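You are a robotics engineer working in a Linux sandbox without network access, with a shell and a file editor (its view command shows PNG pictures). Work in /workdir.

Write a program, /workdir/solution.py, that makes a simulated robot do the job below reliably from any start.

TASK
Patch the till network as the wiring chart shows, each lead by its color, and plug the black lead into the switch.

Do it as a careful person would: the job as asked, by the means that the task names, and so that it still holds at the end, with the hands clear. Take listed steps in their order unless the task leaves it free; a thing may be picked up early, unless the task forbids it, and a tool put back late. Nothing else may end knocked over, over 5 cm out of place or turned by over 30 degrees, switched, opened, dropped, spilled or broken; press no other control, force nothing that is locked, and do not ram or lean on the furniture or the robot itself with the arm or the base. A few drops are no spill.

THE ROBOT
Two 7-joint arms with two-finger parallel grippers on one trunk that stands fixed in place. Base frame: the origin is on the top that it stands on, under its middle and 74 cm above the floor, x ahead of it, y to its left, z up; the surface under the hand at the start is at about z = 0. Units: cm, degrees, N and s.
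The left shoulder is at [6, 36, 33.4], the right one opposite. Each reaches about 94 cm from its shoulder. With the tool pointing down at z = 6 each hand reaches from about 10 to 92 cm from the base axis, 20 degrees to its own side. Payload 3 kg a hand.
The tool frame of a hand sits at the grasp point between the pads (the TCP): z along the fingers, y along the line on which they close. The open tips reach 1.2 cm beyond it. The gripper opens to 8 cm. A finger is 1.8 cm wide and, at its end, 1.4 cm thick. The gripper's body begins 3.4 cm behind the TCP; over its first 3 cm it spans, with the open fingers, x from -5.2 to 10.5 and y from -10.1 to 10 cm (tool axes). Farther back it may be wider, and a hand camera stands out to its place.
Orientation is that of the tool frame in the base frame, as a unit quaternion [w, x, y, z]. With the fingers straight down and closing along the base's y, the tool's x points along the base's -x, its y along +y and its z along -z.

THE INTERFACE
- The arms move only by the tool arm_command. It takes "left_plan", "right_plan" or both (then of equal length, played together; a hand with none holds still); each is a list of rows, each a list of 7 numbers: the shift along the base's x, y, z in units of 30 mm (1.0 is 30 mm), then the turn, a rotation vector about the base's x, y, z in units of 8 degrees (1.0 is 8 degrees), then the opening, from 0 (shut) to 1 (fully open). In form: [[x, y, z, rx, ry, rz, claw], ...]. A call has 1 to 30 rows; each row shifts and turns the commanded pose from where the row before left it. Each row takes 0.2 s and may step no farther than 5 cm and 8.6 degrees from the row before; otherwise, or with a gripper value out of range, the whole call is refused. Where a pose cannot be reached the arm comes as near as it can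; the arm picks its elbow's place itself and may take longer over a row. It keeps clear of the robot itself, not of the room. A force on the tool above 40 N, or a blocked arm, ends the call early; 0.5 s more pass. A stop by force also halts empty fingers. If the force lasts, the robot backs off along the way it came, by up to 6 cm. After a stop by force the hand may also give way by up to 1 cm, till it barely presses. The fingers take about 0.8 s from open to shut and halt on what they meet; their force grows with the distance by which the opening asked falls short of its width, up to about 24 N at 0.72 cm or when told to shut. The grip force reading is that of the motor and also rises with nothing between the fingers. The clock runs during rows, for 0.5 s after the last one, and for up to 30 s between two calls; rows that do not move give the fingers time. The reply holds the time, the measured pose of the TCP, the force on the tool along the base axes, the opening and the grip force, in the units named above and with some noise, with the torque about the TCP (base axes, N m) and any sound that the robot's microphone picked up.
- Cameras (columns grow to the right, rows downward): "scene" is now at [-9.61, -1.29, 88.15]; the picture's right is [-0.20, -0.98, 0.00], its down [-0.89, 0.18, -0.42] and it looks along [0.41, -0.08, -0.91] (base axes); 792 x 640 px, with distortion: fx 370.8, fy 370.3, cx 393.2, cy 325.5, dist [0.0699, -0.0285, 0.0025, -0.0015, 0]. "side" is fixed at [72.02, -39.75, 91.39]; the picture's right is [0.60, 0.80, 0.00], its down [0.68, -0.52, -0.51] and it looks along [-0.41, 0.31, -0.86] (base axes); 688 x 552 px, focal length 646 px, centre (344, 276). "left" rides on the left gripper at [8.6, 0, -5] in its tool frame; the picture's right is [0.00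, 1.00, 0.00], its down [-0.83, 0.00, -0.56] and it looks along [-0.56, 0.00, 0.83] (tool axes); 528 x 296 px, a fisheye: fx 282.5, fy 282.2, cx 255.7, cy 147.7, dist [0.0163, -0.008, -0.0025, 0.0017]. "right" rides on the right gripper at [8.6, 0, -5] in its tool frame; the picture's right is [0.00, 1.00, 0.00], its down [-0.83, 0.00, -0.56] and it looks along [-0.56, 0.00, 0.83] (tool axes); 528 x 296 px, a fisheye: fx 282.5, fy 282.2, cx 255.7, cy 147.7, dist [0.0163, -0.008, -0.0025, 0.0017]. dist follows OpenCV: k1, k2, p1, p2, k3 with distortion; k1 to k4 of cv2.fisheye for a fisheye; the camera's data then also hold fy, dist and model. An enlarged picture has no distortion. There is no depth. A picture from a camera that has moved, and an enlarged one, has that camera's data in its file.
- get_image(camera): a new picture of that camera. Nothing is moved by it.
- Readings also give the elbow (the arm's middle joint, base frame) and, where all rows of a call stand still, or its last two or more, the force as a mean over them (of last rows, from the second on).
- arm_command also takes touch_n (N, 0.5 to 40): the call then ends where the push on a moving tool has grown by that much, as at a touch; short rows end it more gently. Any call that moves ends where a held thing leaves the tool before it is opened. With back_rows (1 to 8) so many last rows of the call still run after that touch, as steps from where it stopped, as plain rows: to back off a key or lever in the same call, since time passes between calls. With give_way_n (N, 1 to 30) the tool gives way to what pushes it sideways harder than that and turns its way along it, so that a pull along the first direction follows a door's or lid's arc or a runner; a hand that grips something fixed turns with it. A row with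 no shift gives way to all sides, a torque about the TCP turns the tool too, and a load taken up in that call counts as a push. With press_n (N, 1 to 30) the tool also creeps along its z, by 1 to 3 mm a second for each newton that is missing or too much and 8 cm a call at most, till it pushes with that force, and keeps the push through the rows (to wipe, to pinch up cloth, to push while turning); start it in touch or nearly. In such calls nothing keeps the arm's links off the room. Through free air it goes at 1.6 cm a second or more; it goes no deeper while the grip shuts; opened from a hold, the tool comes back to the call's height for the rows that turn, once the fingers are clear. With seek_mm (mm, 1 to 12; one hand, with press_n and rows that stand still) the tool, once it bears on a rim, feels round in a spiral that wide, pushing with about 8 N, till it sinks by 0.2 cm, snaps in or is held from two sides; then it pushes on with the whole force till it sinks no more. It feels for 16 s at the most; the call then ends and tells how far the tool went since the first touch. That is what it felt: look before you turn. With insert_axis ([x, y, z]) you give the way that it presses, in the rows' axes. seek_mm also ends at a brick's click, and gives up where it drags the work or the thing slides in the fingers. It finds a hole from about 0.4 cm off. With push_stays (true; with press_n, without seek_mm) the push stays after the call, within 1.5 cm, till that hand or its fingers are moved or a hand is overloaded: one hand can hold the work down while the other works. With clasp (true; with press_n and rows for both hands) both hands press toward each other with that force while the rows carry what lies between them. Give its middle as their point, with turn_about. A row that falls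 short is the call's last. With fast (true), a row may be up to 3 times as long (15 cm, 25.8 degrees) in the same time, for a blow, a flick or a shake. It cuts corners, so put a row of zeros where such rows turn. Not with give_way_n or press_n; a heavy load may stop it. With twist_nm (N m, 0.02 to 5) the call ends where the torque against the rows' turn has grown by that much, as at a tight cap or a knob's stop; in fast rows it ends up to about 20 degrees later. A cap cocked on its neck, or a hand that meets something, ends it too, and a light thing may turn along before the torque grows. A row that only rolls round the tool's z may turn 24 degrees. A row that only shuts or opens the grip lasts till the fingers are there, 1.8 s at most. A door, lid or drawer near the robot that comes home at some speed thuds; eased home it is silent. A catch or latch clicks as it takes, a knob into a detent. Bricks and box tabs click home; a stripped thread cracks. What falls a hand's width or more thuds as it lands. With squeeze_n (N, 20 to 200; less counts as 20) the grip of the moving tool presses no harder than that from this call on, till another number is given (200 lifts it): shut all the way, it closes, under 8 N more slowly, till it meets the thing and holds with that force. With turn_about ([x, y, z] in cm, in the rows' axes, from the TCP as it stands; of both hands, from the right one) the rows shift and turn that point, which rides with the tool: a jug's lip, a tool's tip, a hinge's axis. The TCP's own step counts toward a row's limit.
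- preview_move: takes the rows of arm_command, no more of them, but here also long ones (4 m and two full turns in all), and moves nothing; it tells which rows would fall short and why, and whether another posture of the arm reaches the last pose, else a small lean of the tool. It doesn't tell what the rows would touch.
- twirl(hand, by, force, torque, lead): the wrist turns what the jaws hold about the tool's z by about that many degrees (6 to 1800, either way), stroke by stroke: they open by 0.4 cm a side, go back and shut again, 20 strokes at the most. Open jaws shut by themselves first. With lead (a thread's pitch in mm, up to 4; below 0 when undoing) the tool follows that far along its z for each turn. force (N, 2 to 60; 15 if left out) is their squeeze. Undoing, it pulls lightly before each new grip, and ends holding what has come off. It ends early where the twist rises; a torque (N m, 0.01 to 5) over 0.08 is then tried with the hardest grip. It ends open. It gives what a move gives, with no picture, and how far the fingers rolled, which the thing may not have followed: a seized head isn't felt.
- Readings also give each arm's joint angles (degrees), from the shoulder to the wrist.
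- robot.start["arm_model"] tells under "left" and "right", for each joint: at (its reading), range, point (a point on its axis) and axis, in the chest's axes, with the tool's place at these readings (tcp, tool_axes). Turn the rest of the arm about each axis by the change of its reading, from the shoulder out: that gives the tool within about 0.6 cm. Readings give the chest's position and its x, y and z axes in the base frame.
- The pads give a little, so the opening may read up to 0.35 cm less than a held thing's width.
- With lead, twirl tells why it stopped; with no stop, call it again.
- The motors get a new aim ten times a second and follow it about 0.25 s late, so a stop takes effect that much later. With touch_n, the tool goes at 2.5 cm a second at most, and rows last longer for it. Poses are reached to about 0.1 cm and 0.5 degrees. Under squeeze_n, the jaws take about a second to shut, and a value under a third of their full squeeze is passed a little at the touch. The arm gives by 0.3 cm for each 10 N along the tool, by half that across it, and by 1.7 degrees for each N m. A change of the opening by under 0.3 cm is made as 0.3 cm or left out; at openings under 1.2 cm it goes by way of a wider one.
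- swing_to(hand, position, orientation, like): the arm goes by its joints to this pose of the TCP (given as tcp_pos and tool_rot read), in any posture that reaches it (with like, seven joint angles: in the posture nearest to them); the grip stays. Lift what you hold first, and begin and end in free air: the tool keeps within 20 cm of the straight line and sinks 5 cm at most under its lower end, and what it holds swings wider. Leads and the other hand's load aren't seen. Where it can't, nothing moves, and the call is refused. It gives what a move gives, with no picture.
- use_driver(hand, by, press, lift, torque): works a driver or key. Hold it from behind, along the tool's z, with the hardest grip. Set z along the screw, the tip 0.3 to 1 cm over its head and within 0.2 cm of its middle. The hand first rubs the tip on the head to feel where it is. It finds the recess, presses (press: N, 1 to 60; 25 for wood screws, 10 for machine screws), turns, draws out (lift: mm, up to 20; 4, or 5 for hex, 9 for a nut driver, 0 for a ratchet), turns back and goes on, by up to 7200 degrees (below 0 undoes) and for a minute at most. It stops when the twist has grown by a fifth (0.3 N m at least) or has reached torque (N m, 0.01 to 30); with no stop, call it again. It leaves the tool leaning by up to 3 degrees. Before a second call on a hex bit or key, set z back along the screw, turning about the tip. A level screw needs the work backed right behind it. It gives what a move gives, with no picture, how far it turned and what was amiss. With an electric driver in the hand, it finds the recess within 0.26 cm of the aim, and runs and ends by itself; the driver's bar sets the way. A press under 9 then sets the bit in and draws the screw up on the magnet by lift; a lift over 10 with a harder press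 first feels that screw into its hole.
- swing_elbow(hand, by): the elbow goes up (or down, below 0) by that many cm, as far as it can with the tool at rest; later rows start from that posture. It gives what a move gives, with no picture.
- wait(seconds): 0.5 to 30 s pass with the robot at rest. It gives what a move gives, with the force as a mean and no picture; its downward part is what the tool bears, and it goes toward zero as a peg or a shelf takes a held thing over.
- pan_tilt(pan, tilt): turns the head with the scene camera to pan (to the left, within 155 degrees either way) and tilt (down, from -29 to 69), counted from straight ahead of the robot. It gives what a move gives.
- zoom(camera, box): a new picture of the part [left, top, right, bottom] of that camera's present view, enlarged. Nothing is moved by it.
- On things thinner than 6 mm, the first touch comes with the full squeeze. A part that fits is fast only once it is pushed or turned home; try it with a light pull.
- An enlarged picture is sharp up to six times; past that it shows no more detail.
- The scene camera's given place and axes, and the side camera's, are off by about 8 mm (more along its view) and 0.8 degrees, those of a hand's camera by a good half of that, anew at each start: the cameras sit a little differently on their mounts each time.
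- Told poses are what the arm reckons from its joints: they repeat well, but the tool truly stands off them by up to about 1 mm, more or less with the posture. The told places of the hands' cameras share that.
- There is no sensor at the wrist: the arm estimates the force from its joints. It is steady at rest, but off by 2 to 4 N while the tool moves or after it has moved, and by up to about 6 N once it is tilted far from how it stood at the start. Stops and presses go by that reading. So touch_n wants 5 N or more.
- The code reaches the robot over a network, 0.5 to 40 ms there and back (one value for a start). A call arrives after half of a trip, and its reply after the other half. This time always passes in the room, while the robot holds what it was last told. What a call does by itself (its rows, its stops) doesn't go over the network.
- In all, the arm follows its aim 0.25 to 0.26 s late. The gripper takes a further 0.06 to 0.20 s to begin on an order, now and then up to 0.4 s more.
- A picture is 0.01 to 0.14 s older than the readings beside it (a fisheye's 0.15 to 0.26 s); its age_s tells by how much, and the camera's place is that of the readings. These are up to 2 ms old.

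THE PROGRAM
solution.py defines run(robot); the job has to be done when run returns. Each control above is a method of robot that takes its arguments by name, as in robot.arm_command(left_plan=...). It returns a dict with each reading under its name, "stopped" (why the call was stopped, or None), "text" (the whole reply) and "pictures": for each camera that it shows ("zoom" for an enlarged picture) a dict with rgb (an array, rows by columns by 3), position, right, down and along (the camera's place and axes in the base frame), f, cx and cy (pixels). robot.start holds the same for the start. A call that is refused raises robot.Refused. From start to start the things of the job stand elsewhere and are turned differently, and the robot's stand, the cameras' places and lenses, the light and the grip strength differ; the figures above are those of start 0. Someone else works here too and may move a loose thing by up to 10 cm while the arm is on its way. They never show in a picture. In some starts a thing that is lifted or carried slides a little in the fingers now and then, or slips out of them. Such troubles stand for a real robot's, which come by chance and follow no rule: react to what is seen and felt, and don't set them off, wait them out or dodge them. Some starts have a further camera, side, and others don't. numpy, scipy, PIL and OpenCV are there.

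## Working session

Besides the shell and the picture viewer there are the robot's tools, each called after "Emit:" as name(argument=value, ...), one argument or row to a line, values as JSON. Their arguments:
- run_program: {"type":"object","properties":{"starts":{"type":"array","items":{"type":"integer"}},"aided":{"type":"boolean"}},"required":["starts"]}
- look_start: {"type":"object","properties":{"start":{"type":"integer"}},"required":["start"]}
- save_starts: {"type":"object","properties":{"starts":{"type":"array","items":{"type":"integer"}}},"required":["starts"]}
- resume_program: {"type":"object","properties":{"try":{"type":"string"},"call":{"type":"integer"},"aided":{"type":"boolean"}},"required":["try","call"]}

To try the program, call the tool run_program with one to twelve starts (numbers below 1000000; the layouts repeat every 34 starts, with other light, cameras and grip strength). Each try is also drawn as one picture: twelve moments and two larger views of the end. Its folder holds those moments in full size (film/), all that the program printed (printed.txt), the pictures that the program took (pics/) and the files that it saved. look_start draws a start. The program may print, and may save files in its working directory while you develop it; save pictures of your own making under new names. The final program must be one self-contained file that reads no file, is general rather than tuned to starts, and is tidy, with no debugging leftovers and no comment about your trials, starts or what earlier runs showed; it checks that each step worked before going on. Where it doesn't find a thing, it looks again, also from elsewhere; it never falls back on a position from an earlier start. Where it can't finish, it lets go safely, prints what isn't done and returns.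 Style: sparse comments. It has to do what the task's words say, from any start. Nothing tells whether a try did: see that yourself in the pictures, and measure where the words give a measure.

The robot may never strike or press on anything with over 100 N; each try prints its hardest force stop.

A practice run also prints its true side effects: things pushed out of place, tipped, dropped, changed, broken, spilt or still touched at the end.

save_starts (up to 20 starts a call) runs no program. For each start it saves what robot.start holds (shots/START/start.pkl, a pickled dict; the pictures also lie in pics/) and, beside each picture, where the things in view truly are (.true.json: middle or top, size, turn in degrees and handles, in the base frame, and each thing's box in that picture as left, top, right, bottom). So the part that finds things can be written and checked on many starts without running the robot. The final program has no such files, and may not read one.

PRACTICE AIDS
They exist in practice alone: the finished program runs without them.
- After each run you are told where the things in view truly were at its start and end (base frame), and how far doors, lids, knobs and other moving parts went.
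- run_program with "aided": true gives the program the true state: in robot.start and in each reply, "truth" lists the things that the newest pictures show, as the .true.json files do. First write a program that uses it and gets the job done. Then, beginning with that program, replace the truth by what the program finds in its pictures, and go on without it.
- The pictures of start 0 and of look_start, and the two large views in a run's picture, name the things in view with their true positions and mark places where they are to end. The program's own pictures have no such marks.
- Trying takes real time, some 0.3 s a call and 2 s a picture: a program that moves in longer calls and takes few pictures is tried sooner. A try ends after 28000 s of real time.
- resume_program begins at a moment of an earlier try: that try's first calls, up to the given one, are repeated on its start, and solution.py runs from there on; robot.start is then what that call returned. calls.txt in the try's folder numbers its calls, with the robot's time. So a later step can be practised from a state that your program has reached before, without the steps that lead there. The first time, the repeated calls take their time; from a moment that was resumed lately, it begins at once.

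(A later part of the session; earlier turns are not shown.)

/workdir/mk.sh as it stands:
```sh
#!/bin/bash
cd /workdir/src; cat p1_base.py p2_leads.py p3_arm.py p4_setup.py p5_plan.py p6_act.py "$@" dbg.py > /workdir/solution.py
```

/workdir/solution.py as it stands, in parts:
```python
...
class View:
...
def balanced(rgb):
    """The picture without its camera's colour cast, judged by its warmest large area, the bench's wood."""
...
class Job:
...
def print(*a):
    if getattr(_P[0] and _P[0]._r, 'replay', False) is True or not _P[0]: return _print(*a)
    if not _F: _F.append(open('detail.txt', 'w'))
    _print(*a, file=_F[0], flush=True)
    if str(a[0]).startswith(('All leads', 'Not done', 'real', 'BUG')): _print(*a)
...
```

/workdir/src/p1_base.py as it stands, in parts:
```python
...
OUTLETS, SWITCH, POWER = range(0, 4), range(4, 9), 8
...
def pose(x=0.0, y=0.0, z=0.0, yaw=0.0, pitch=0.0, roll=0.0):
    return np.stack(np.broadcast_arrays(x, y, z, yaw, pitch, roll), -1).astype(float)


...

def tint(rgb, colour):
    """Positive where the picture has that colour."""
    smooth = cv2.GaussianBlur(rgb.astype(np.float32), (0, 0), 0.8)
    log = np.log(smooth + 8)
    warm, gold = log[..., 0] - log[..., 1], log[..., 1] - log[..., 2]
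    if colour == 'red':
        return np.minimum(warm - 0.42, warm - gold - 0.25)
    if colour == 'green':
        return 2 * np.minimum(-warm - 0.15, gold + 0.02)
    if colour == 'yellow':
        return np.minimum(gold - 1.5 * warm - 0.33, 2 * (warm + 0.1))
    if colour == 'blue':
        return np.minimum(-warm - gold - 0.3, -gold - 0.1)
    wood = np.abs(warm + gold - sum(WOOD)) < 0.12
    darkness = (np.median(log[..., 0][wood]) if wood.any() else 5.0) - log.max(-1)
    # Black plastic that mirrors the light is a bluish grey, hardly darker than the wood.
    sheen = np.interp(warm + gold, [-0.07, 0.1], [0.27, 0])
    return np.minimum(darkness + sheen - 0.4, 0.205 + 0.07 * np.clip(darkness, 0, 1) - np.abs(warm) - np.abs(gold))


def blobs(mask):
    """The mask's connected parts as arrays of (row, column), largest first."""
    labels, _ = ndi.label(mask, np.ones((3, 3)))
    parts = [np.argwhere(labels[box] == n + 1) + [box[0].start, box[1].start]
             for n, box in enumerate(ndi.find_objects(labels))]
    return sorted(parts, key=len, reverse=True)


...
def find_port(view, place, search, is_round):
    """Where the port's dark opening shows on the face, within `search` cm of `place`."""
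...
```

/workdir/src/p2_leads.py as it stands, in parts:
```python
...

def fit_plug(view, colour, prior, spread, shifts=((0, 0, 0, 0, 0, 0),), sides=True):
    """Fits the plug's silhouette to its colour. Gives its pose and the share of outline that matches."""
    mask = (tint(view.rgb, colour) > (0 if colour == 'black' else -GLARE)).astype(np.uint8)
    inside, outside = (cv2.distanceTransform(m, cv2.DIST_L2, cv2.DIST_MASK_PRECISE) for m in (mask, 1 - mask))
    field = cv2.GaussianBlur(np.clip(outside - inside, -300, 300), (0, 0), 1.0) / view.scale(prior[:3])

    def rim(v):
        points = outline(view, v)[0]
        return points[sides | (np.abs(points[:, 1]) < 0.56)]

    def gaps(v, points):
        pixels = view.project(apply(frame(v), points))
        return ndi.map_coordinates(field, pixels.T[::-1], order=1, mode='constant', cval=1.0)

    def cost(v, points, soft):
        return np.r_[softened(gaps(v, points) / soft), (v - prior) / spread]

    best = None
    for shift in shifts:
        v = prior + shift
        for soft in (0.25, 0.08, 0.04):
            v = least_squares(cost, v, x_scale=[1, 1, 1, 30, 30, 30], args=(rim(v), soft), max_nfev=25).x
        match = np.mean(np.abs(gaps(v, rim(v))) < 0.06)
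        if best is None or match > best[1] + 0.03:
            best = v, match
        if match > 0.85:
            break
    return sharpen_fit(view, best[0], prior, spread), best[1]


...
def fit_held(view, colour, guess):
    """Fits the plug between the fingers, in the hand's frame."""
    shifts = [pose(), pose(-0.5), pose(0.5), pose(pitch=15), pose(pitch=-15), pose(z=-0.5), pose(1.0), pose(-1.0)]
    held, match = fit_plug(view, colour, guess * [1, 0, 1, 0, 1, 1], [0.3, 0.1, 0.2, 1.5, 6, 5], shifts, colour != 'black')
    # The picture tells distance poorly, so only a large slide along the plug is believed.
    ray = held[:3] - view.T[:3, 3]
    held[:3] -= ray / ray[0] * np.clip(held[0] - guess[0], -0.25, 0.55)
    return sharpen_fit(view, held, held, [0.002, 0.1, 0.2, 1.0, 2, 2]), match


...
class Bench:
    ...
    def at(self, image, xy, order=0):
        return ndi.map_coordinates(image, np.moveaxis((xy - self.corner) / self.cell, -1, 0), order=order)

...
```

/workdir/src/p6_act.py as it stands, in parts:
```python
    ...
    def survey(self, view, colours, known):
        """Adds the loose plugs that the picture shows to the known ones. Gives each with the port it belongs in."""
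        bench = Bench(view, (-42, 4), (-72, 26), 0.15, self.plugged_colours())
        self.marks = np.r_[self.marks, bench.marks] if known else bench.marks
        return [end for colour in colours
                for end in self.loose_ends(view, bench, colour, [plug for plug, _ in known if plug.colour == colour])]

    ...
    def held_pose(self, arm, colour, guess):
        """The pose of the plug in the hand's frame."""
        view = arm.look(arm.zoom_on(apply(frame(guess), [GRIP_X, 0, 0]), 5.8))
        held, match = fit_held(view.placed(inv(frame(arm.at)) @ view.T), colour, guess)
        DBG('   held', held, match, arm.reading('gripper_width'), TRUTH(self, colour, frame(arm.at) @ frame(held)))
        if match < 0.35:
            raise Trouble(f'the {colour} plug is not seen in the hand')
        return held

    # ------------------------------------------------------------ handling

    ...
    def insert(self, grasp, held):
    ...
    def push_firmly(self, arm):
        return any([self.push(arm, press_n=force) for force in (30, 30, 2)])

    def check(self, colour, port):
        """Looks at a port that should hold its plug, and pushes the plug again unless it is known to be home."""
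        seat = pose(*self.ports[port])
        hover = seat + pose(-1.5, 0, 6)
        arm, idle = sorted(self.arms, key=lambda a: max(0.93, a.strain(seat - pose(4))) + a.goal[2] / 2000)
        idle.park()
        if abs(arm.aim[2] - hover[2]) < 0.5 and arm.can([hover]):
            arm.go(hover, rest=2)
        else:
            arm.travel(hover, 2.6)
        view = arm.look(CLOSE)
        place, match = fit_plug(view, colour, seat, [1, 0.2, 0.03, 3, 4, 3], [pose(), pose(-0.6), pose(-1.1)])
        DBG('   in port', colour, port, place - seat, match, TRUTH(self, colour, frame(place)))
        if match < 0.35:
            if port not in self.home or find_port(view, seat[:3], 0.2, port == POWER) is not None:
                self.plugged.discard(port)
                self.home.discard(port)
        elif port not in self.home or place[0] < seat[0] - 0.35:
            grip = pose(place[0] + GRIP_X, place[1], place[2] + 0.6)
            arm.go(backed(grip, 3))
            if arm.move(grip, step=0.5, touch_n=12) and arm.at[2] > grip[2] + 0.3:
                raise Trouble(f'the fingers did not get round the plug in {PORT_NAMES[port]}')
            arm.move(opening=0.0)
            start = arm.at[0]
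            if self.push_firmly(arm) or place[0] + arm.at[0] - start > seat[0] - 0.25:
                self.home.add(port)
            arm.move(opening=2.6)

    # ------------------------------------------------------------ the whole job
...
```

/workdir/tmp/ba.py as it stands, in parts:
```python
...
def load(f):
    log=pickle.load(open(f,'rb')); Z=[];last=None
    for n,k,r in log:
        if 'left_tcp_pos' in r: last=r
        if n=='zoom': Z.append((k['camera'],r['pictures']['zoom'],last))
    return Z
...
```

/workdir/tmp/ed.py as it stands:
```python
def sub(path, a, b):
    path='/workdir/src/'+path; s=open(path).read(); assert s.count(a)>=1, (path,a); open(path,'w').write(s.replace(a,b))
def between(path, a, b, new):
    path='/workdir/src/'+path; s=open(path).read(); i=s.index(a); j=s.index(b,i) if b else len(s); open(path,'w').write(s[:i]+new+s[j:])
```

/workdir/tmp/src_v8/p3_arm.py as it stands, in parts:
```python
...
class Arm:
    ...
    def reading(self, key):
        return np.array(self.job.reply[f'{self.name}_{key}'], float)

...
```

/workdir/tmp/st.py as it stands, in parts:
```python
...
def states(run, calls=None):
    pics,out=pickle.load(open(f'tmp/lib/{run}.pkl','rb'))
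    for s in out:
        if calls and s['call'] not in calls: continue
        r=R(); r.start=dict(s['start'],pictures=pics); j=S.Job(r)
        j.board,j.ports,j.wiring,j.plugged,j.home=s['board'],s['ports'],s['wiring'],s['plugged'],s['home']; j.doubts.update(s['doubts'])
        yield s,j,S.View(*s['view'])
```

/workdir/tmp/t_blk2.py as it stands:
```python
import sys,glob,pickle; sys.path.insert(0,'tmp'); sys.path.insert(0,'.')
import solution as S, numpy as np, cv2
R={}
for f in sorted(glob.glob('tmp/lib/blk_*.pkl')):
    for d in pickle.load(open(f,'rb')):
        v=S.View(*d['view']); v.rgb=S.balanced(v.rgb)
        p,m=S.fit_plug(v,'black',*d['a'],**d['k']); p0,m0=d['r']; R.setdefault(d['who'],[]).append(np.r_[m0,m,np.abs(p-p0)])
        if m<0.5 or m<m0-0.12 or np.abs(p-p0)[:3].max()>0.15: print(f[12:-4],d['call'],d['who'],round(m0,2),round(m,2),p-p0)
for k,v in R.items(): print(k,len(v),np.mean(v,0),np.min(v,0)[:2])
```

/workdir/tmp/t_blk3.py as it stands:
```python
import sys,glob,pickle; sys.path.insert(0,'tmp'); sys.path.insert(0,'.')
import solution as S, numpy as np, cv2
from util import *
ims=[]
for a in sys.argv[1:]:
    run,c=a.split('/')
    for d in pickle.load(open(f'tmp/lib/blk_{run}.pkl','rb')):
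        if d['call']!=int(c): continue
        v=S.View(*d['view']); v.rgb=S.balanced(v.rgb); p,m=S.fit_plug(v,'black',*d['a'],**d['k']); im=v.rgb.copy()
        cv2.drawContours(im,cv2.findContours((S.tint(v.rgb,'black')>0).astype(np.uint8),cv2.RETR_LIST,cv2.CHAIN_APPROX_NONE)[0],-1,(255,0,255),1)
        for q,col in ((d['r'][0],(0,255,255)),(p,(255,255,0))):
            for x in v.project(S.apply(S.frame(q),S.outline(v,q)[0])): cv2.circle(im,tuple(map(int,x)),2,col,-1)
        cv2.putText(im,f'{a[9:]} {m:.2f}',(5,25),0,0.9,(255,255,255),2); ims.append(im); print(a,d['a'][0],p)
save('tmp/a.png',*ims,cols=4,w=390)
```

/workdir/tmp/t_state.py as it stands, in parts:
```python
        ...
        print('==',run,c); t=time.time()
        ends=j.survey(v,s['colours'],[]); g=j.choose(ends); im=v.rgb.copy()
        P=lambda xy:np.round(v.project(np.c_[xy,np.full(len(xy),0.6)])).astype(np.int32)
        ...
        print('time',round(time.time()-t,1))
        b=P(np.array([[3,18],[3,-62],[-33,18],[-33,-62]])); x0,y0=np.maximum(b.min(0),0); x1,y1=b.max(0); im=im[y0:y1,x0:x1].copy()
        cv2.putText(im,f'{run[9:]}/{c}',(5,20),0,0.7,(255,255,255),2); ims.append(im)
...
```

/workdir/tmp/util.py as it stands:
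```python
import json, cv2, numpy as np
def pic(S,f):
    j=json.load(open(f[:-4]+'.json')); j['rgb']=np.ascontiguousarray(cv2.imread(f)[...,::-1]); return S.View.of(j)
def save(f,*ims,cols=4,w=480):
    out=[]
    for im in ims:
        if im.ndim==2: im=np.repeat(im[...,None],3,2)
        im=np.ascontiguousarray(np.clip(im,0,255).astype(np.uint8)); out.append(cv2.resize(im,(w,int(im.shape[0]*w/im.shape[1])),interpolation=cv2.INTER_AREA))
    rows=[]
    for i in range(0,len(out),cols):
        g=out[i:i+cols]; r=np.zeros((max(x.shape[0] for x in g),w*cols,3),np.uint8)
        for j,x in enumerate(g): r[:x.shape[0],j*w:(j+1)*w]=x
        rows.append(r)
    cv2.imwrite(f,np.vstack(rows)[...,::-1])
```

View /workdir/tmp/a.png

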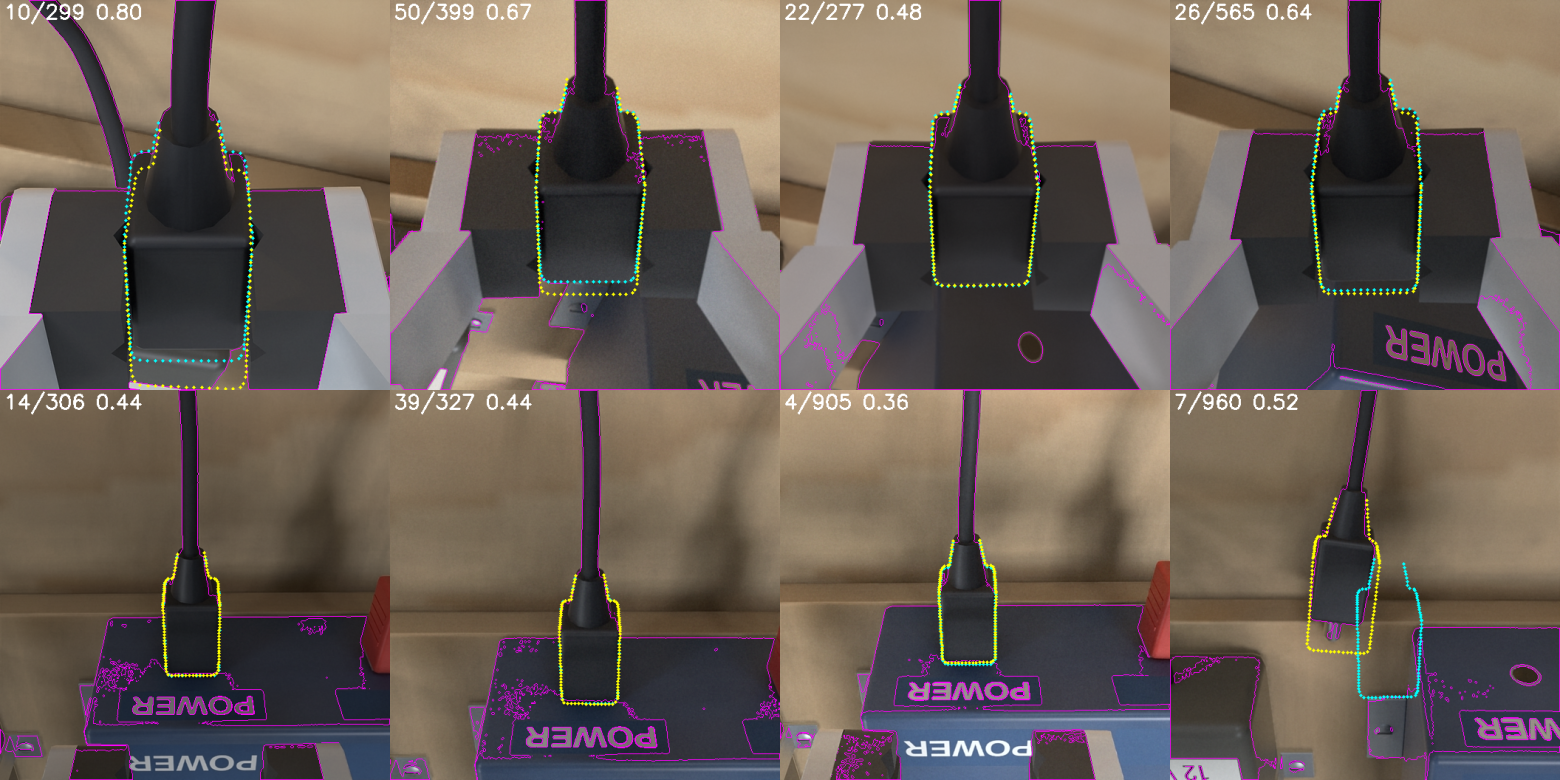

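```bash
cd /workdir; python3 - <<'E'
import sys; sys.path.insert(0,'tmp')
from ed import *
sub('p1_base.py','def tint(rgb, colour):','def tint(rgb, colour, lit=True):')
between('p1_base.py','    # Black plastic that mirrors','\n\ndef blobs','''    # Black plastic is a bluish grey where it mirrors the light, and takes on the wood's hue in the shade.
    sheen, hue = lit * np.interp(warm + gold, [-0.07, 0.1], [0.27, 0]), np.interp(darkness, [0.4, 1.6], [0, 0.06])
    return np.minimum(darkness + sheen - 0.4, 0.22 - np.abs(warm - hue) - np.abs(gold - hue))
''')
sub('p2_leads.py',"mask = (tint(view.rgb, colour) >","mask = (tint(view.rgb, colour, not held) >")
sub('p2_leads.py',"shifts=((0, 0, 0, 0, 0, 0),), sides=True):","shifts=((0, 0, 0, 0, 0, 0),), held=False):")
sub('p2_leads.py',"        return points[sides | (np.abs(points[:, 1]) < 0.56)]","        # The sides of the black plug do not show against the pads.\n        return points[np.abs(points[:, 1]) < 0.56] if held and colour == 'black' else points")
sub('p2_leads.py',"shifts, colour != 'black')","shifts, held=True)")
sub('p6_act.py',"""        if match < 0.35:
            if port not in self.home or find_port(view, seat[:3], 0.2, port == POWER) is not None:
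                self.plugged.discard(port)
                self.home.discard(port)
""","""        if match < 0.35 or abs(place[1] - seat[1]) > 0.35:
            if port not in self.home or find_port(view, seat[:3], 0.2, port == POWER) is not None:
                self.plugged.discard(port)
                self.home.discard(port)
""")
sub('p6_act.py',"""            start = arm.at[0]
            if self.push_firmly(arm) or""","""            start = arm.at[0]
            self.home.discard(port)
            if arm.reading('gripper_width') < 1.0:
                self.plugged.discard(port)
            elif self.push_firmly(arm) or""")
E
./mk.sh
python3 - <<'E'
import re
for f in ('tmp/t_blk2.py','tmp/t_blk3.py'):
    s=open('/workdir/'+f).read()
    s=s.replace("S.fit_plug(v,'black',*d['a'],**d['k'])","S.fit_plug(v,'black',*d['a'][:3],held=d['who']=='fit_held')")
    s=s.replace("np.abs(p-p0)[:3].max()>0.15","np.abs(p-p0)[[1,4]]@[1/0.08,1/2]>1")
    open('/workdir/'+f,'w').write(s)
E
python3 tmp/t_blk2.py;  python3 tmp/t_blk3.py 017_start10/299 034_start50/399 029_start22/277 029_start26/565 024_start14/306 034_start39/327 024_start4/905 017_start7/960
```

```text
017_start29 787 check 0.79 0.59 [-0.   -0.   -0.   -0.05 -0.2   0.02]
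017_start7 944 fit_held 0.43 0.37 [ 0.08 -0.   -0.05 -0.02 -0.35 -0.05]
017_start7 960 check 0.19 0.51 [-1.39 -1.26 -0.01 -6.6   6.42 -0.4 ]
017_start7 1080 fit_held 0.4 0.4 [ 0.02 -0.   -0.02 -0.07 -0.13  0.09]
017_start7 1084 fit_held 0.48 0.48 [ 0.03  0.   -0.04  0.08 -0.75  0.12]
017_start7 1096 check 0.52 0.53 [-0.3   0.1   0.    0.31 -1.39  5.57]
024_start12 365 look_again 0.66 0.81 [ 0.13  0.45 -0.12  1.56 -2.18 -3.88]
024_start14 275 fit_held 1.0 0.5 [ 0.17  0.   -0.1  -0.    0.02 -0.01]
024_start4 862 look_again 0.56 0.59 [ 0.03 -0.03 -0.02 -0.39  1.89 -4.01]
024_start4 905 check 0.38 0.44 [-0.08 -0.   -0.02 -0.07 -1.86 -0.13]
024_start6 291 fit_held 0.78 0.64 [ 0.07 -0.   -0.04 -0.01  0.02  0.01]
029_start20 480 fit_held 0.96 0.96 [ 0.03 -0.    0.05 -0.    2.01 -0.07]
029_start20 507 check 0.48 0.5 [ 0.   -0.    0.   -0.    0.04 -0.03]
029_start25 287 fit_held 0.89 0.9 [-0.16 -0.15  0.05  1.48 -5.09  0.2 ]
029_start26 596 check 0.33 0.49 [-0.    0.    0.    0.   -0.21 -0.03]
029_start28 313 check 0.53 0.61 [-0.11 -0.   -0.02 -0.07 -1.93  0.13]
029_start31 343 check 0.69 0.55 [-0.05 -0.01 -0.02 -0.13 -1.2  -0.07]
029_start32 304 check 0.45 0.45 [-0.    0.   -0.    0.03  0.01 -0.1 ]
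034_start38 391 look_again 0.81 0.68 [-0.   -0.    0.    0.    0.01  0.  ]
034_start39 327 check 0.67 0.47 [-0.    0.   -0.    0.09 -0.17  0.05]
034_start47 420 check 0.54 0.41 [-0.01  0.   -0.01 -0.01 -0.09  0.04]
034_start48 288 check 0.45 0.49 [-0.04  0.   -0.02 -0.   -0.69  0.34]
look_again 92 [0.83 0.84 0.   0.01 0.   0.03 0.15 0.16] [0.56 0.59]
fit_held 90 [0.91 0.92 0.11 0.01 0.06 0.05 0.16 0.04] [0.4  0.37]
check 40 [0.57 0.6  0.06 0.04 0.01 0.23 0.6  0.21] [0.19 0.41]
017_start10/299 [ 1.49  0.   -0.87 -0.   -2.73 -0.09] [ 1.47 -0.09 -0.67 -0.7   3.6   0.22]
034_start50/399 [ 1.63 -0.   -0.73  0.   -4.02 -0.06] [ 1.59 -0.   -0.75 -0.   -0.05  0.09]
029_start22/277 [ 1.55 -0.   -0.78 -0.   -3.66 -0.04] [ 1.64 -0.03 -0.77 -0.2   0.75 -0.63]
029_start26/565 [ 1.6   0.   -0.75 -0.   -3.6  -0.52] [ 1.74  0.13 -0.65  0.04  4.94  0.31]
024_start14/306 [  0.   -42.8    3.38   0.     0.     0.  ] [  0.13 -42.78   3.37   0.4    3.62  -0.17]
034_start39/327 [  0.   -42.81   3.4    0.     0.     0.  ] [  0.16 -42.79   3.39   0.26   4.     0.78]
024_start4/905 [  0.  -42.8   3.4   0.    0.    0. ] [  0.13 -42.78   3.39   0.27   1.27  -0.16]
017_start7/960 [  0.01 -42.55   3.41   0.     0.     0.  ] [ -1.08 -43.21   3.4   -5.42   8.34  -1.33]
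```

View /workdir/tmp/a.png

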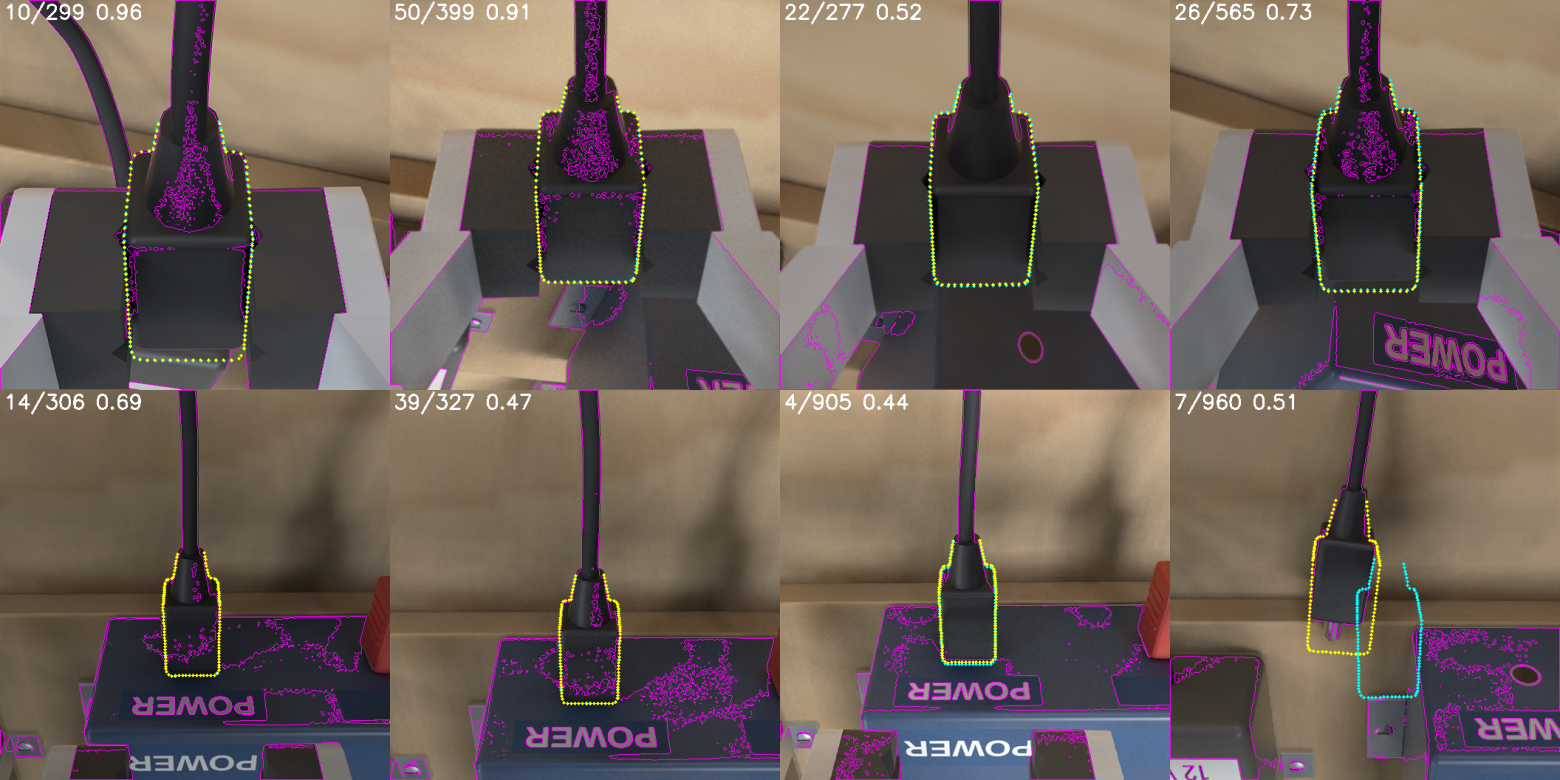

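```bash
cd /workdir; python3 - <<'E'
import sys; sys.path.insert(0,'tmp')
from ed import *
between('p1_base.py','    # Black plastic is a bluish','\n\ndef blobs','''    # Where black plastic mirrors the light it is a bluish grey, hardly darker than the wood.
    sheen = lit * np.interp(warm + gold, [-0.07, 0.1], [0.27, 0])
    return np.minimum(darkness + sheen - 0.4, 0.205 + 0.07 * np.clip(darkness, 0, 1.6) - np.abs(warm) - np.abs(gold))
''')
E
./mk.sh; python3 tmp/t_blk2.py; cat tmp/t_survey.py; cat tmp/v1.py | head -30
```

```text
017_start29 787 check 0.79 0.66 [-0.   -0.   -0.   -0.02 -0.12  0.01]
017_start7 944 fit_held 0.43 0.45 [ 0.08 -0.   -0.07 -0.11 -0.9  -0.04]
017_start7 948 fit_held 0.43 0.48 [ 0.1  -0.   -0.05 -0.13 -0.03 -0.12]
017_start7 960 check 0.19 0.41 [-1.56 -1.13 -0.   -3.94  3.23  3.76]
017_start7 1080 fit_held 0.4 0.4 [ 0.02 -0.   -0.02 -0.07 -0.15  0.06]
017_start7 1084 fit_held 0.48 0.48 [ 0.03  0.   -0.04  0.09 -0.79  0.12]
017_start7 1096 check 0.52 0.54 [ 0.09 -0.01 -0.    0.13 -1.91 -0.63]
024_start12 353 look_again 0.93 0.8 [ 0.   -0.    0.   -0.01 -0.06 -0.07]
024_start12 365 look_again 0.66 0.81 [ 0.13  0.45 -0.12  1.56 -2.18 -3.87]
024_start14 306 check 0.69 0.44 [-0.01 -0.01 -0.   -0.12 -0.3  -0.03]
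024_start15 321 fit_held 0.86 0.77 [ 0.12 -0.01  0.13 -0.14  4.48  0.49]
024_start4 862 look_again 0.56 0.5 [ 0.03 -0.03 -0.02 -0.4   1.87 -4.02]
024_start4 905 check 0.38 0.38 [-0.08 -0.   -0.02 -0.04 -1.58  0.04]
024_start6 322 check 0.47 0.45 [-0.    0.   -0.    0.   -0.09  0.02]
029_start20 480 fit_held 0.96 0.96 [ 0.03 -0.    0.07 -0.02  2.68 -0.1 ]
029_start20 507 check 0.48 0.49 [-0.   -0.    0.   -0.01 -0.02 -0.  ]
029_start25 287 fit_held 0.89 0.9 [ 0.04  0.13  0.02  0.54  4.53 -1.68]
029_start26 565 fit_held 0.75 0.58 [ 0.42 -0.03  0.38 -0.1  10.65 -3.25]
029_start26 596 check 0.33 0.39 [0.01 0.   0.   0.03 0.15 0.02]
029_start28 313 check 0.53 0.43 [-0.1  -0.   -0.02 -0.04 -1.62  0.07]
029_start30 388 check 0.75 0.62 [0.01 0.   0.   0.08 0.44 0.1 ]
029_start7 309 fit_held 0.52 0.55 [-0.01  0.03  0.06  0.62  2.24 -0.34]
029_start7 340 check 0.43 0.39 [-0.01 -0.    0.   -0.04 -0.32 -0.13]
034_start37 291 fit_held 0.9 0.68 [ 0.14 -0.   -0.08 -0.02 -0.01  0.02]
034_start37 322 check 0.49 0.46 [0.   0.   0.   0.02 0.16 0.04]
034_start38 391 look_again 0.81 0.67 [-0.    0.    0.    0.    0.01  0.01]
034_start48 288 check 0.45 0.45 [-0.03  0.   -0.01 -0.01 -0.35  0.19]
034_start50 399 fit_held 0.95 0.67 [ 0.01  0.    0.24 -0.06  6.63  0.04]
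look_again 92 [0.83 0.82 0.   0.01 0.   0.03 0.14 0.16] [0.56 0.5 ]
fit_held 90 [0.91 0.91 0.11 0.   0.07 0.04 0.41 0.09] [0.4 0.4]
check 40 [0.57 0.57 0.05 0.03 0.   0.13 0.39 0.15] [0.19 0.38]
import sys,time; sys.path.insert(0,'tmp'); sys.path.insert(0,'.')
from replay import *
import solution as S
from solution import *
from util import *
import glob
ims=[]
for run,b in (('009_start7',pose(23.54,6.43,0,45)),('009_start8',pose(39.52,57.06,0,.46)),('009_start11',pose(40.4,26.37)),('009_start27',pose(32,36.75))):
    r=Fake('runs/'+run); job=Job(r); job.board=b; job.wiring={'yellow':[0,6],'green':[1,4],'red':[2,7],'black':[8]}
    z=[x for n,k,x in r.log if n=='zoom' and k['camera']=='scene'][2]
    v=View.of(z['pictures']['zoom']); v=v.placed(inv(frame(b))@v.T)
    t=time.time(); ends=job.survey(v,COLOURS,[]); t1=time.time(); g=job.choose(ends); print(run,t1-t,time.time()-t1)
    B=Bench(v,(-42,4),(-72,26),.15,set()); print([len(p.cable) for p,_ in ends]); im=v.sample(grid(np.arange(-42,4,.15),np.arange(-72,26,.15),[.6])[:,:,0])[0].copy()
    for c,col in zip(COLOURS,((255,255,0),(0,255,0),(255,0,0),(0,0,255))): im[B.masks[c]>0]=col
    for p,port in ends:
        q=((p.cable-B.corner)/B.cell)[:,::-1]; cv2.polylines(im,[q.astype(np.int32)],False,(255,255,255),1)
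        a=((np.array([p.pose[:2],p.pose[:2]+2*heading(p.pose[3])])-B.corner)/B.cell)[:,::-1].astype(int); cv2.arrowedLine(im,tuple(a[0]),tuple(a[1]),(0,0,0),2)
    ims.append(im[::-1,::-1])
    for p,port in ends:
        g=job.grasps(p,port,B.marks)
        if g and not g[0].direct: t=time.time(); job.destinations(g[0]); print('   for',p.colour,port,time.time()-t)
save('tmp/a.png',*ims,cols=2,w=960)
import sys,pickle,glob; sys.path.insert(0,'.'); sys.path.insert(0,'tmp')
from util import *
from solution import *
ims=[]
for f in sorted(glob.glob('tmp/bench_*.pkl')):
    for d in pickle.load(open(f,'rb')):
        if d['truth'] is None: continue
        e=wrap(d['got'][3]-d['truth'][3])
        odd=abs(e)>25 or d['truth'][2]>0.76
        print(d['run'],d['call'],d['colour'],d['got'],round(d['match'],2),d['truth'],'ODD' if odd else '', round(View(d['rgb'],d['f'],d['centre'],d['T']).scale(d['got'][:3])))
```

```bash
cd /workdir; cat > tmp/t_blk4.py <<'E'
import sys,glob,pickle; sys.path.insert(0,'tmp'); sys.path.insert(0,'.')
import solution as S, numpy as np, cv2
T=S.tint
def mk(th):
    def tint(rgb,colour,lit=True):
        log=np.log(cv2.GaussianBlur(rgb.astype(np.float32),(0,0),0.8)+8); warm,gold=log[...,0]-log[...,1],log[...,1]-log[...,2]
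        wood=np.abs(warm+gold-0.33)<0.12; d=(np.median(log[...,0][wood]) if wood.any() else 5.0)-log.max(-1)
        return np.minimum(d-th,0.205+0.07*np.clip(d,0,1.6)-np.abs(warm)-np.abs(gold))
    return tint
D=[(f[12:-4],d) for f in sorted(glob.glob('tmp/lib/blk_*.pkl')) for d in pickle.load(open(f,'rb')) if d['who']==sys.argv[1]]
for th in map(float,sys.argv[2:]):
    S.tint=mk(th); R=[]
    for n,d in D:
        v=S.View(*d['view']); v.rgb=S.balanced(v.rgb); p,m=S.fit_plug(v,'black',*d['a'][:3],held=d['who']=='fit_held'); R.append(np.r_[m,p-d['r'][0]])
    R=np.array(R); print(th,'match',np.percentile(R[:,0],[0,5,15,50]),[(D[i][0][4:],D[i][1]['call'],round(R[i,0],2),round(R[i,5],1)) for i in np.flatnonzero((np.abs(R[:,5])>2)|(R[:,0]<0.45))],flush=True)
E
(python3 tmp/t_blk4.py check 0.4 0.55 0.7 0.85 > tmp/b1.txt &); python3 tmp/t_blk4.py fit_held 0.55 0.7 0.85 | sed 's/np.float64//g'; sed 's/np.float64//g' tmp/b1.txt
```

```text
0.55 match [0.4  0.5  0.77 1.  ] [('start7', 1080, (0.4), (-0.2)), ('start25', 287, (0.9), (4.5)), ('start26', 565, (0.62), (10.7)), ('start7', 309, (0.67), (2.5))]
0.7 match [0.4  0.5  0.76 1.  ] [('start10', 299, (0.91), (-4.9)), ('start7', 1080, (0.4), (-0.2)), ('start6', 291, (0.42), (-0.6)), ('start25', 287, (0.9), (4.5)), ('start35', 335, (0.74), (-2.1))]
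0.85 match [0.33 0.45 0.84 1.  ] [('start10', 299, (1.0), (-5.0)), ('start7', 1080, (0.4), (-0.2)), ('start7', 1084, (0.45), (2.2)), ('start9', 805, (1.0), (4.8)), ('start14', 275, (0.42), (-0.6)), ('start6', 291, (0.33), (1.2)), ('start25', 287, (0.95), (4.1)), ('start35', 335, (0.39), (-6.1)), ('start48', 261, (1.0), (11.4))]
0.4 match [0.38 0.39 0.45 0.6 ] [('start7', 960, (0.52), (8.6)), ('start14', 306, (0.44), (-0.3)), ('start4', 905, (0.38), (-1.6)), ('start26', 596, (0.39), (0.2)), ('start28', 313, (0.43), (-1.6)), ('start7', 340, (0.39), (-0.3)), ('start48', 288, (0.45), (-0.3))]
0.55 match [0.37 0.39 0.45 0.56] [('start7', 960, (0.5), (3.2)), ('start14', 306, (0.45), (-0.3)), ('start4', 905, (0.37), (-1.5)), ('start26', 596, (0.38), (0.2)), ('start28', 313, (0.42), (-1.6)), ('start7', 340, (0.39), (-0.3)), ('start37', 322, (0.45), (0.1)), ('start48', 288, (0.42), (-0.4))]
0.7 match [0.36 0.43 0.45 0.6 ] [('start7', 960, (0.49), (3.2)), ('start14', 306, (0.44), (-0.3)), ('start4', 905, (0.45), (-0.2)), ('start20', 507, (0.44), (-0.1)), ('start26', 596, (0.36), (0.2)), ('start28', 313, (0.43), (-1.6)), ('start37', 322, (0.45), (0.2)), ('start48', 288, (0.38), (-0.4))]
0.85 match [0.08 0.44 0.51 0.66] [('start7', 960, (0.08), (-1.0)), ('start7', 1096, (0.1), (-2.2))]
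```

```bash
cd /workdir; python3 - <<'E'
import sys; sys.path.insert(0,'tmp')
from ed import *
sub('p1_base.py','def tint(rgb, colour, lit=True):','def tint(rgb, colour, shaded=False):')
between('p1_base.py','    sheen = lit *','\n\ndef blobs','''    least = 0.6 if shaded else np.interp(warm + gold, [-0.07, 0.1], [0.13, 0.4])
    return np.minimum(darkness - least, 0.205 + 0.07 * np.clip(darkness, 0, 1.6) - np.abs(warm) - np.abs(gold))
''')
sub('p2_leads.py',"tint(view.rgb, colour, not held)","tint(view.rgb, colour, shaded=held)")
sub('p6_act.py',"if match < 0.35 or abs(place[1]","if match < 0.3 or abs(place[1]")
E
./mk.sh; sed -i "s/yield s,j,S.View(\*s\['view'\])/yield s,j,S.View(S.balanced(s['view'][0]),*s['view'][1:])/" tmp/st.py
cat > tmp/t_reg.py <<'E'
"""compares the scene surveys of run 034's code with the current code"""
from st import *
import glob, importlib.util
sp=importlib.util.spec_from_file_location('O','runs/034_start36/solution.py'); O=importlib.util.module_from_spec(sp); sys.modules['O']=O; sp.loader.exec_module(O)
n=0; files=sorted(f for f in glob.glob('tmp/lib/0*.pkl'))[int(sys.argv[1])::2]
for f in files:
    run=f[8:-4]; pics,_=pickle.load(open(f,'rb'))
    for k,(s,j,v) in enumerate(states(run)):
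        if k%2: continue
        r=R(); r.start=dict(s['start'],pictures=pics); o=O.Job(r); o.board,o.ports,o.wiring,o.plugged=j.board,j.ports,j.wiring,j.plugged
        cs=[c for c in S.COLOURS if set(j.wiring[c])-j.plugged]
        a={p:e for e,p in o.survey(O.View(*s['view']),cs,[])}; b={p:e for e,p in j.survey(v,cs,[])}; n+=1
        for p in set(a)|set(b):
            x,y=a.get(p),b.get(p); D=lambda e: e and (e.pose[[0,1,3]].round().tolist(),len(e.cable),e.hidden)
            if not x or not y or np.linalg.norm(x.pose[:2]-y.pose[:2])>1 or abs(x.pose[3]-y.pose[3])>15 or abs(len(x.cable)-len(y.cable))>12: print(run,s['call'],p,D(x),D(y),flush=True)
print(n)
E
(python3 tmp/t_reg.py 0 > tmp/b1.txt 2>&1 &); python3 tmp/t_reg.py 1; sleep 20; cat tmp/b1.txt
```

```text
017_start2 45 8 ([-24.0, -76.0, 224.0], 64, 36) ([-30.0, -65.0, 229.0], 33, 0)
024_start29 46 8 ([-6.0, -50.0, 14.0], 65, 1) ([-5.0, -50.0, 11.0], 63, 0)
024_start29 107 8 ([-6.0, -50.0, 14.0], 65, 1) ([-5.0, -50.0, 11.0], 63, 0)
024_start29 159 8 ([-6.0, -50.0, 14.0], 65, 1) ([-5.0, -50.0, 11.0], 63, 0)
024_start29 218 8 ([-6.0, -50.0, 14.0], 65, 1) ([-5.0, -50.0, 11.0], 63, 0)
024_start29 255 8 ([-6.0, -50.0, 14.0], 65, 1) ([-5.0, -50.0, 11.0], 63, 0)
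024_start29 261 8 ([-6.0, -50.0, 14.0], 65, 1) ([-5.0, -50.0, 11.0], 63, 0)
024_start29 267 8 ([-6.0, -50.0, 14.0], 65, 1) ([-5.0, -50.0, 11.0], 63, 0)
024_start29 273 8 ([-6.0, -50.0, 14.0], 65, 1) ([-5.0, -50.0, 11.0], 63, 0)
024_start29 279 8 ([-6.0, -50.0, 14.0], 65, 1) ([-5.0, -50.0, 11.0], 63, 0)
024_start29 285 8 ([-6.0, -50.0, 14.0], 65, 1) ([-5.0, -50.0, 11.0], 63, 0)
024_start29 291 8 ([-6.0, -50.0, 14.0], 65, 1) ([-5.0, -50.0, 10.0], 63, 0)
91
017_start29 46 8 ([-6.0, -50.0, 14.0], 65, 1) ([-5.0, -50.0, 10.0], 63, 0)
017_start29 107 8 ([-6.0, -50.0, 14.0], 65, 1) ([-5.0, -50.0, 9.0], 63, 0)
017_start29 195 8 ([-6.0, -50.0, 14.0], 65, 1) ([-5.0, -50.0, 10.0], 63, 0)
017_start29 260 8 ([-6.0, -50.0, 14.0], 65, 1) ([-5.0, -50.0, 10.0], 63, 0)
017_start29 313 8 ([-6.0, -50.0, 14.0], 65, 1) ([-5.0, -50.0, 10.0], 63, 0)
017_start29 367 8 ([-6.0, -50.0, 14.0], 65, 1) ([-5.0, -50.0, 10.0], 63, 0)
017_start29 451 8 ([-6.0, -50.0, 14.0], 65, 1) ([-5.0, -50.0, 11.0], 63, 0)
017_start29 547 8 ([-6.0, -50.0, 14.0], 65, 1) ([-5.0, -50.0, 10.0], 63, 0)
017_start29 583 8 ([-6.0, -50.0, 14.0], 65, 1) ([-5.0, -50.0, 10.0], 63, 0)
017_start29 721 8 ([-6.0, -50.0, 14.0], 65, 1) ([-5.0, -50.0, 10.0], 63, 0)
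024_start13 405 1 ([-25.0, -12.0, 151.0], 71, 0) ([-25.0, -12.0, -208.0], 91, 0)
024_start19 45 8 ([-29.0, -70.0, 209.0], 64, 36) ([-30.0, -65.0, 229.0], 33, 0)
024_start19 117 8 ([-29.0, -70.0, 209.0], 64, 36) ([-30.0, -65.0, 229.0], 33, 0)
024_start19 184 8 ([-29.0, -70.0, 209.0], 64, 36) ([-30.0, -65.0, 230.0], 34, 0)
024_start19 239 8 ([-29.0, -70.0, 209.0], 64, 36) ([-30.0, -65.0, 230.0], 34, 0)
024_start19 297 8 ([-29.0, -70.0, 209.0], 64, 36) ([-30.0, -65.0, 230.0], 35, 0)
024_start6 44 8 ([-3.0, -49.0, 10.0], 59, 0) ([-1.0, -49.0, 13.0], 63, 0)
024_start6 124 8 ([-3.0, -49.0, 11.0], 59, 0) ([-1.0, -49.0, 12.0], 63, 0)
024_start6 179 8 ([-3.0, -49.0, 15.0], 59, 0) ([-1.0, -49.0, 13.0], 63, 0)
024_start6 231 8 ([-3.0, -49.0, 11.0], 65, 1) ([-1.0, -49.0, 8.0], 63, 0)
97
```

```bash
cd /workdir; sed -i "s/ends=j.survey(v,s\['colours'\],\[\])/ends=j.survey(v,[c for c in S.COLOURS if set(j.wiring[c])-j.plugged],[])/; s/b=P(np.array(\[\[3,18\],\[3,-62\],\[-33,18\],\[-33,-62\]\]))/b=P(np.array([[3,18],[3,-72],[-35,18],[-35,-72]]))/" tmp/t_state.py; python3 tmp/t_state.py 024_start19/297 017_start2/45 024_start13/405 024_start6/231 | grep -v option
```

```text
== 024_start19 297
time 1.9
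== 017_start2 45
time 4.9
== 024_start13 405
 destinations 66 2 [  -5.  -10. -314.] 71.0 0.00
time 2.5
== 024_start6 231
time 1.8
```

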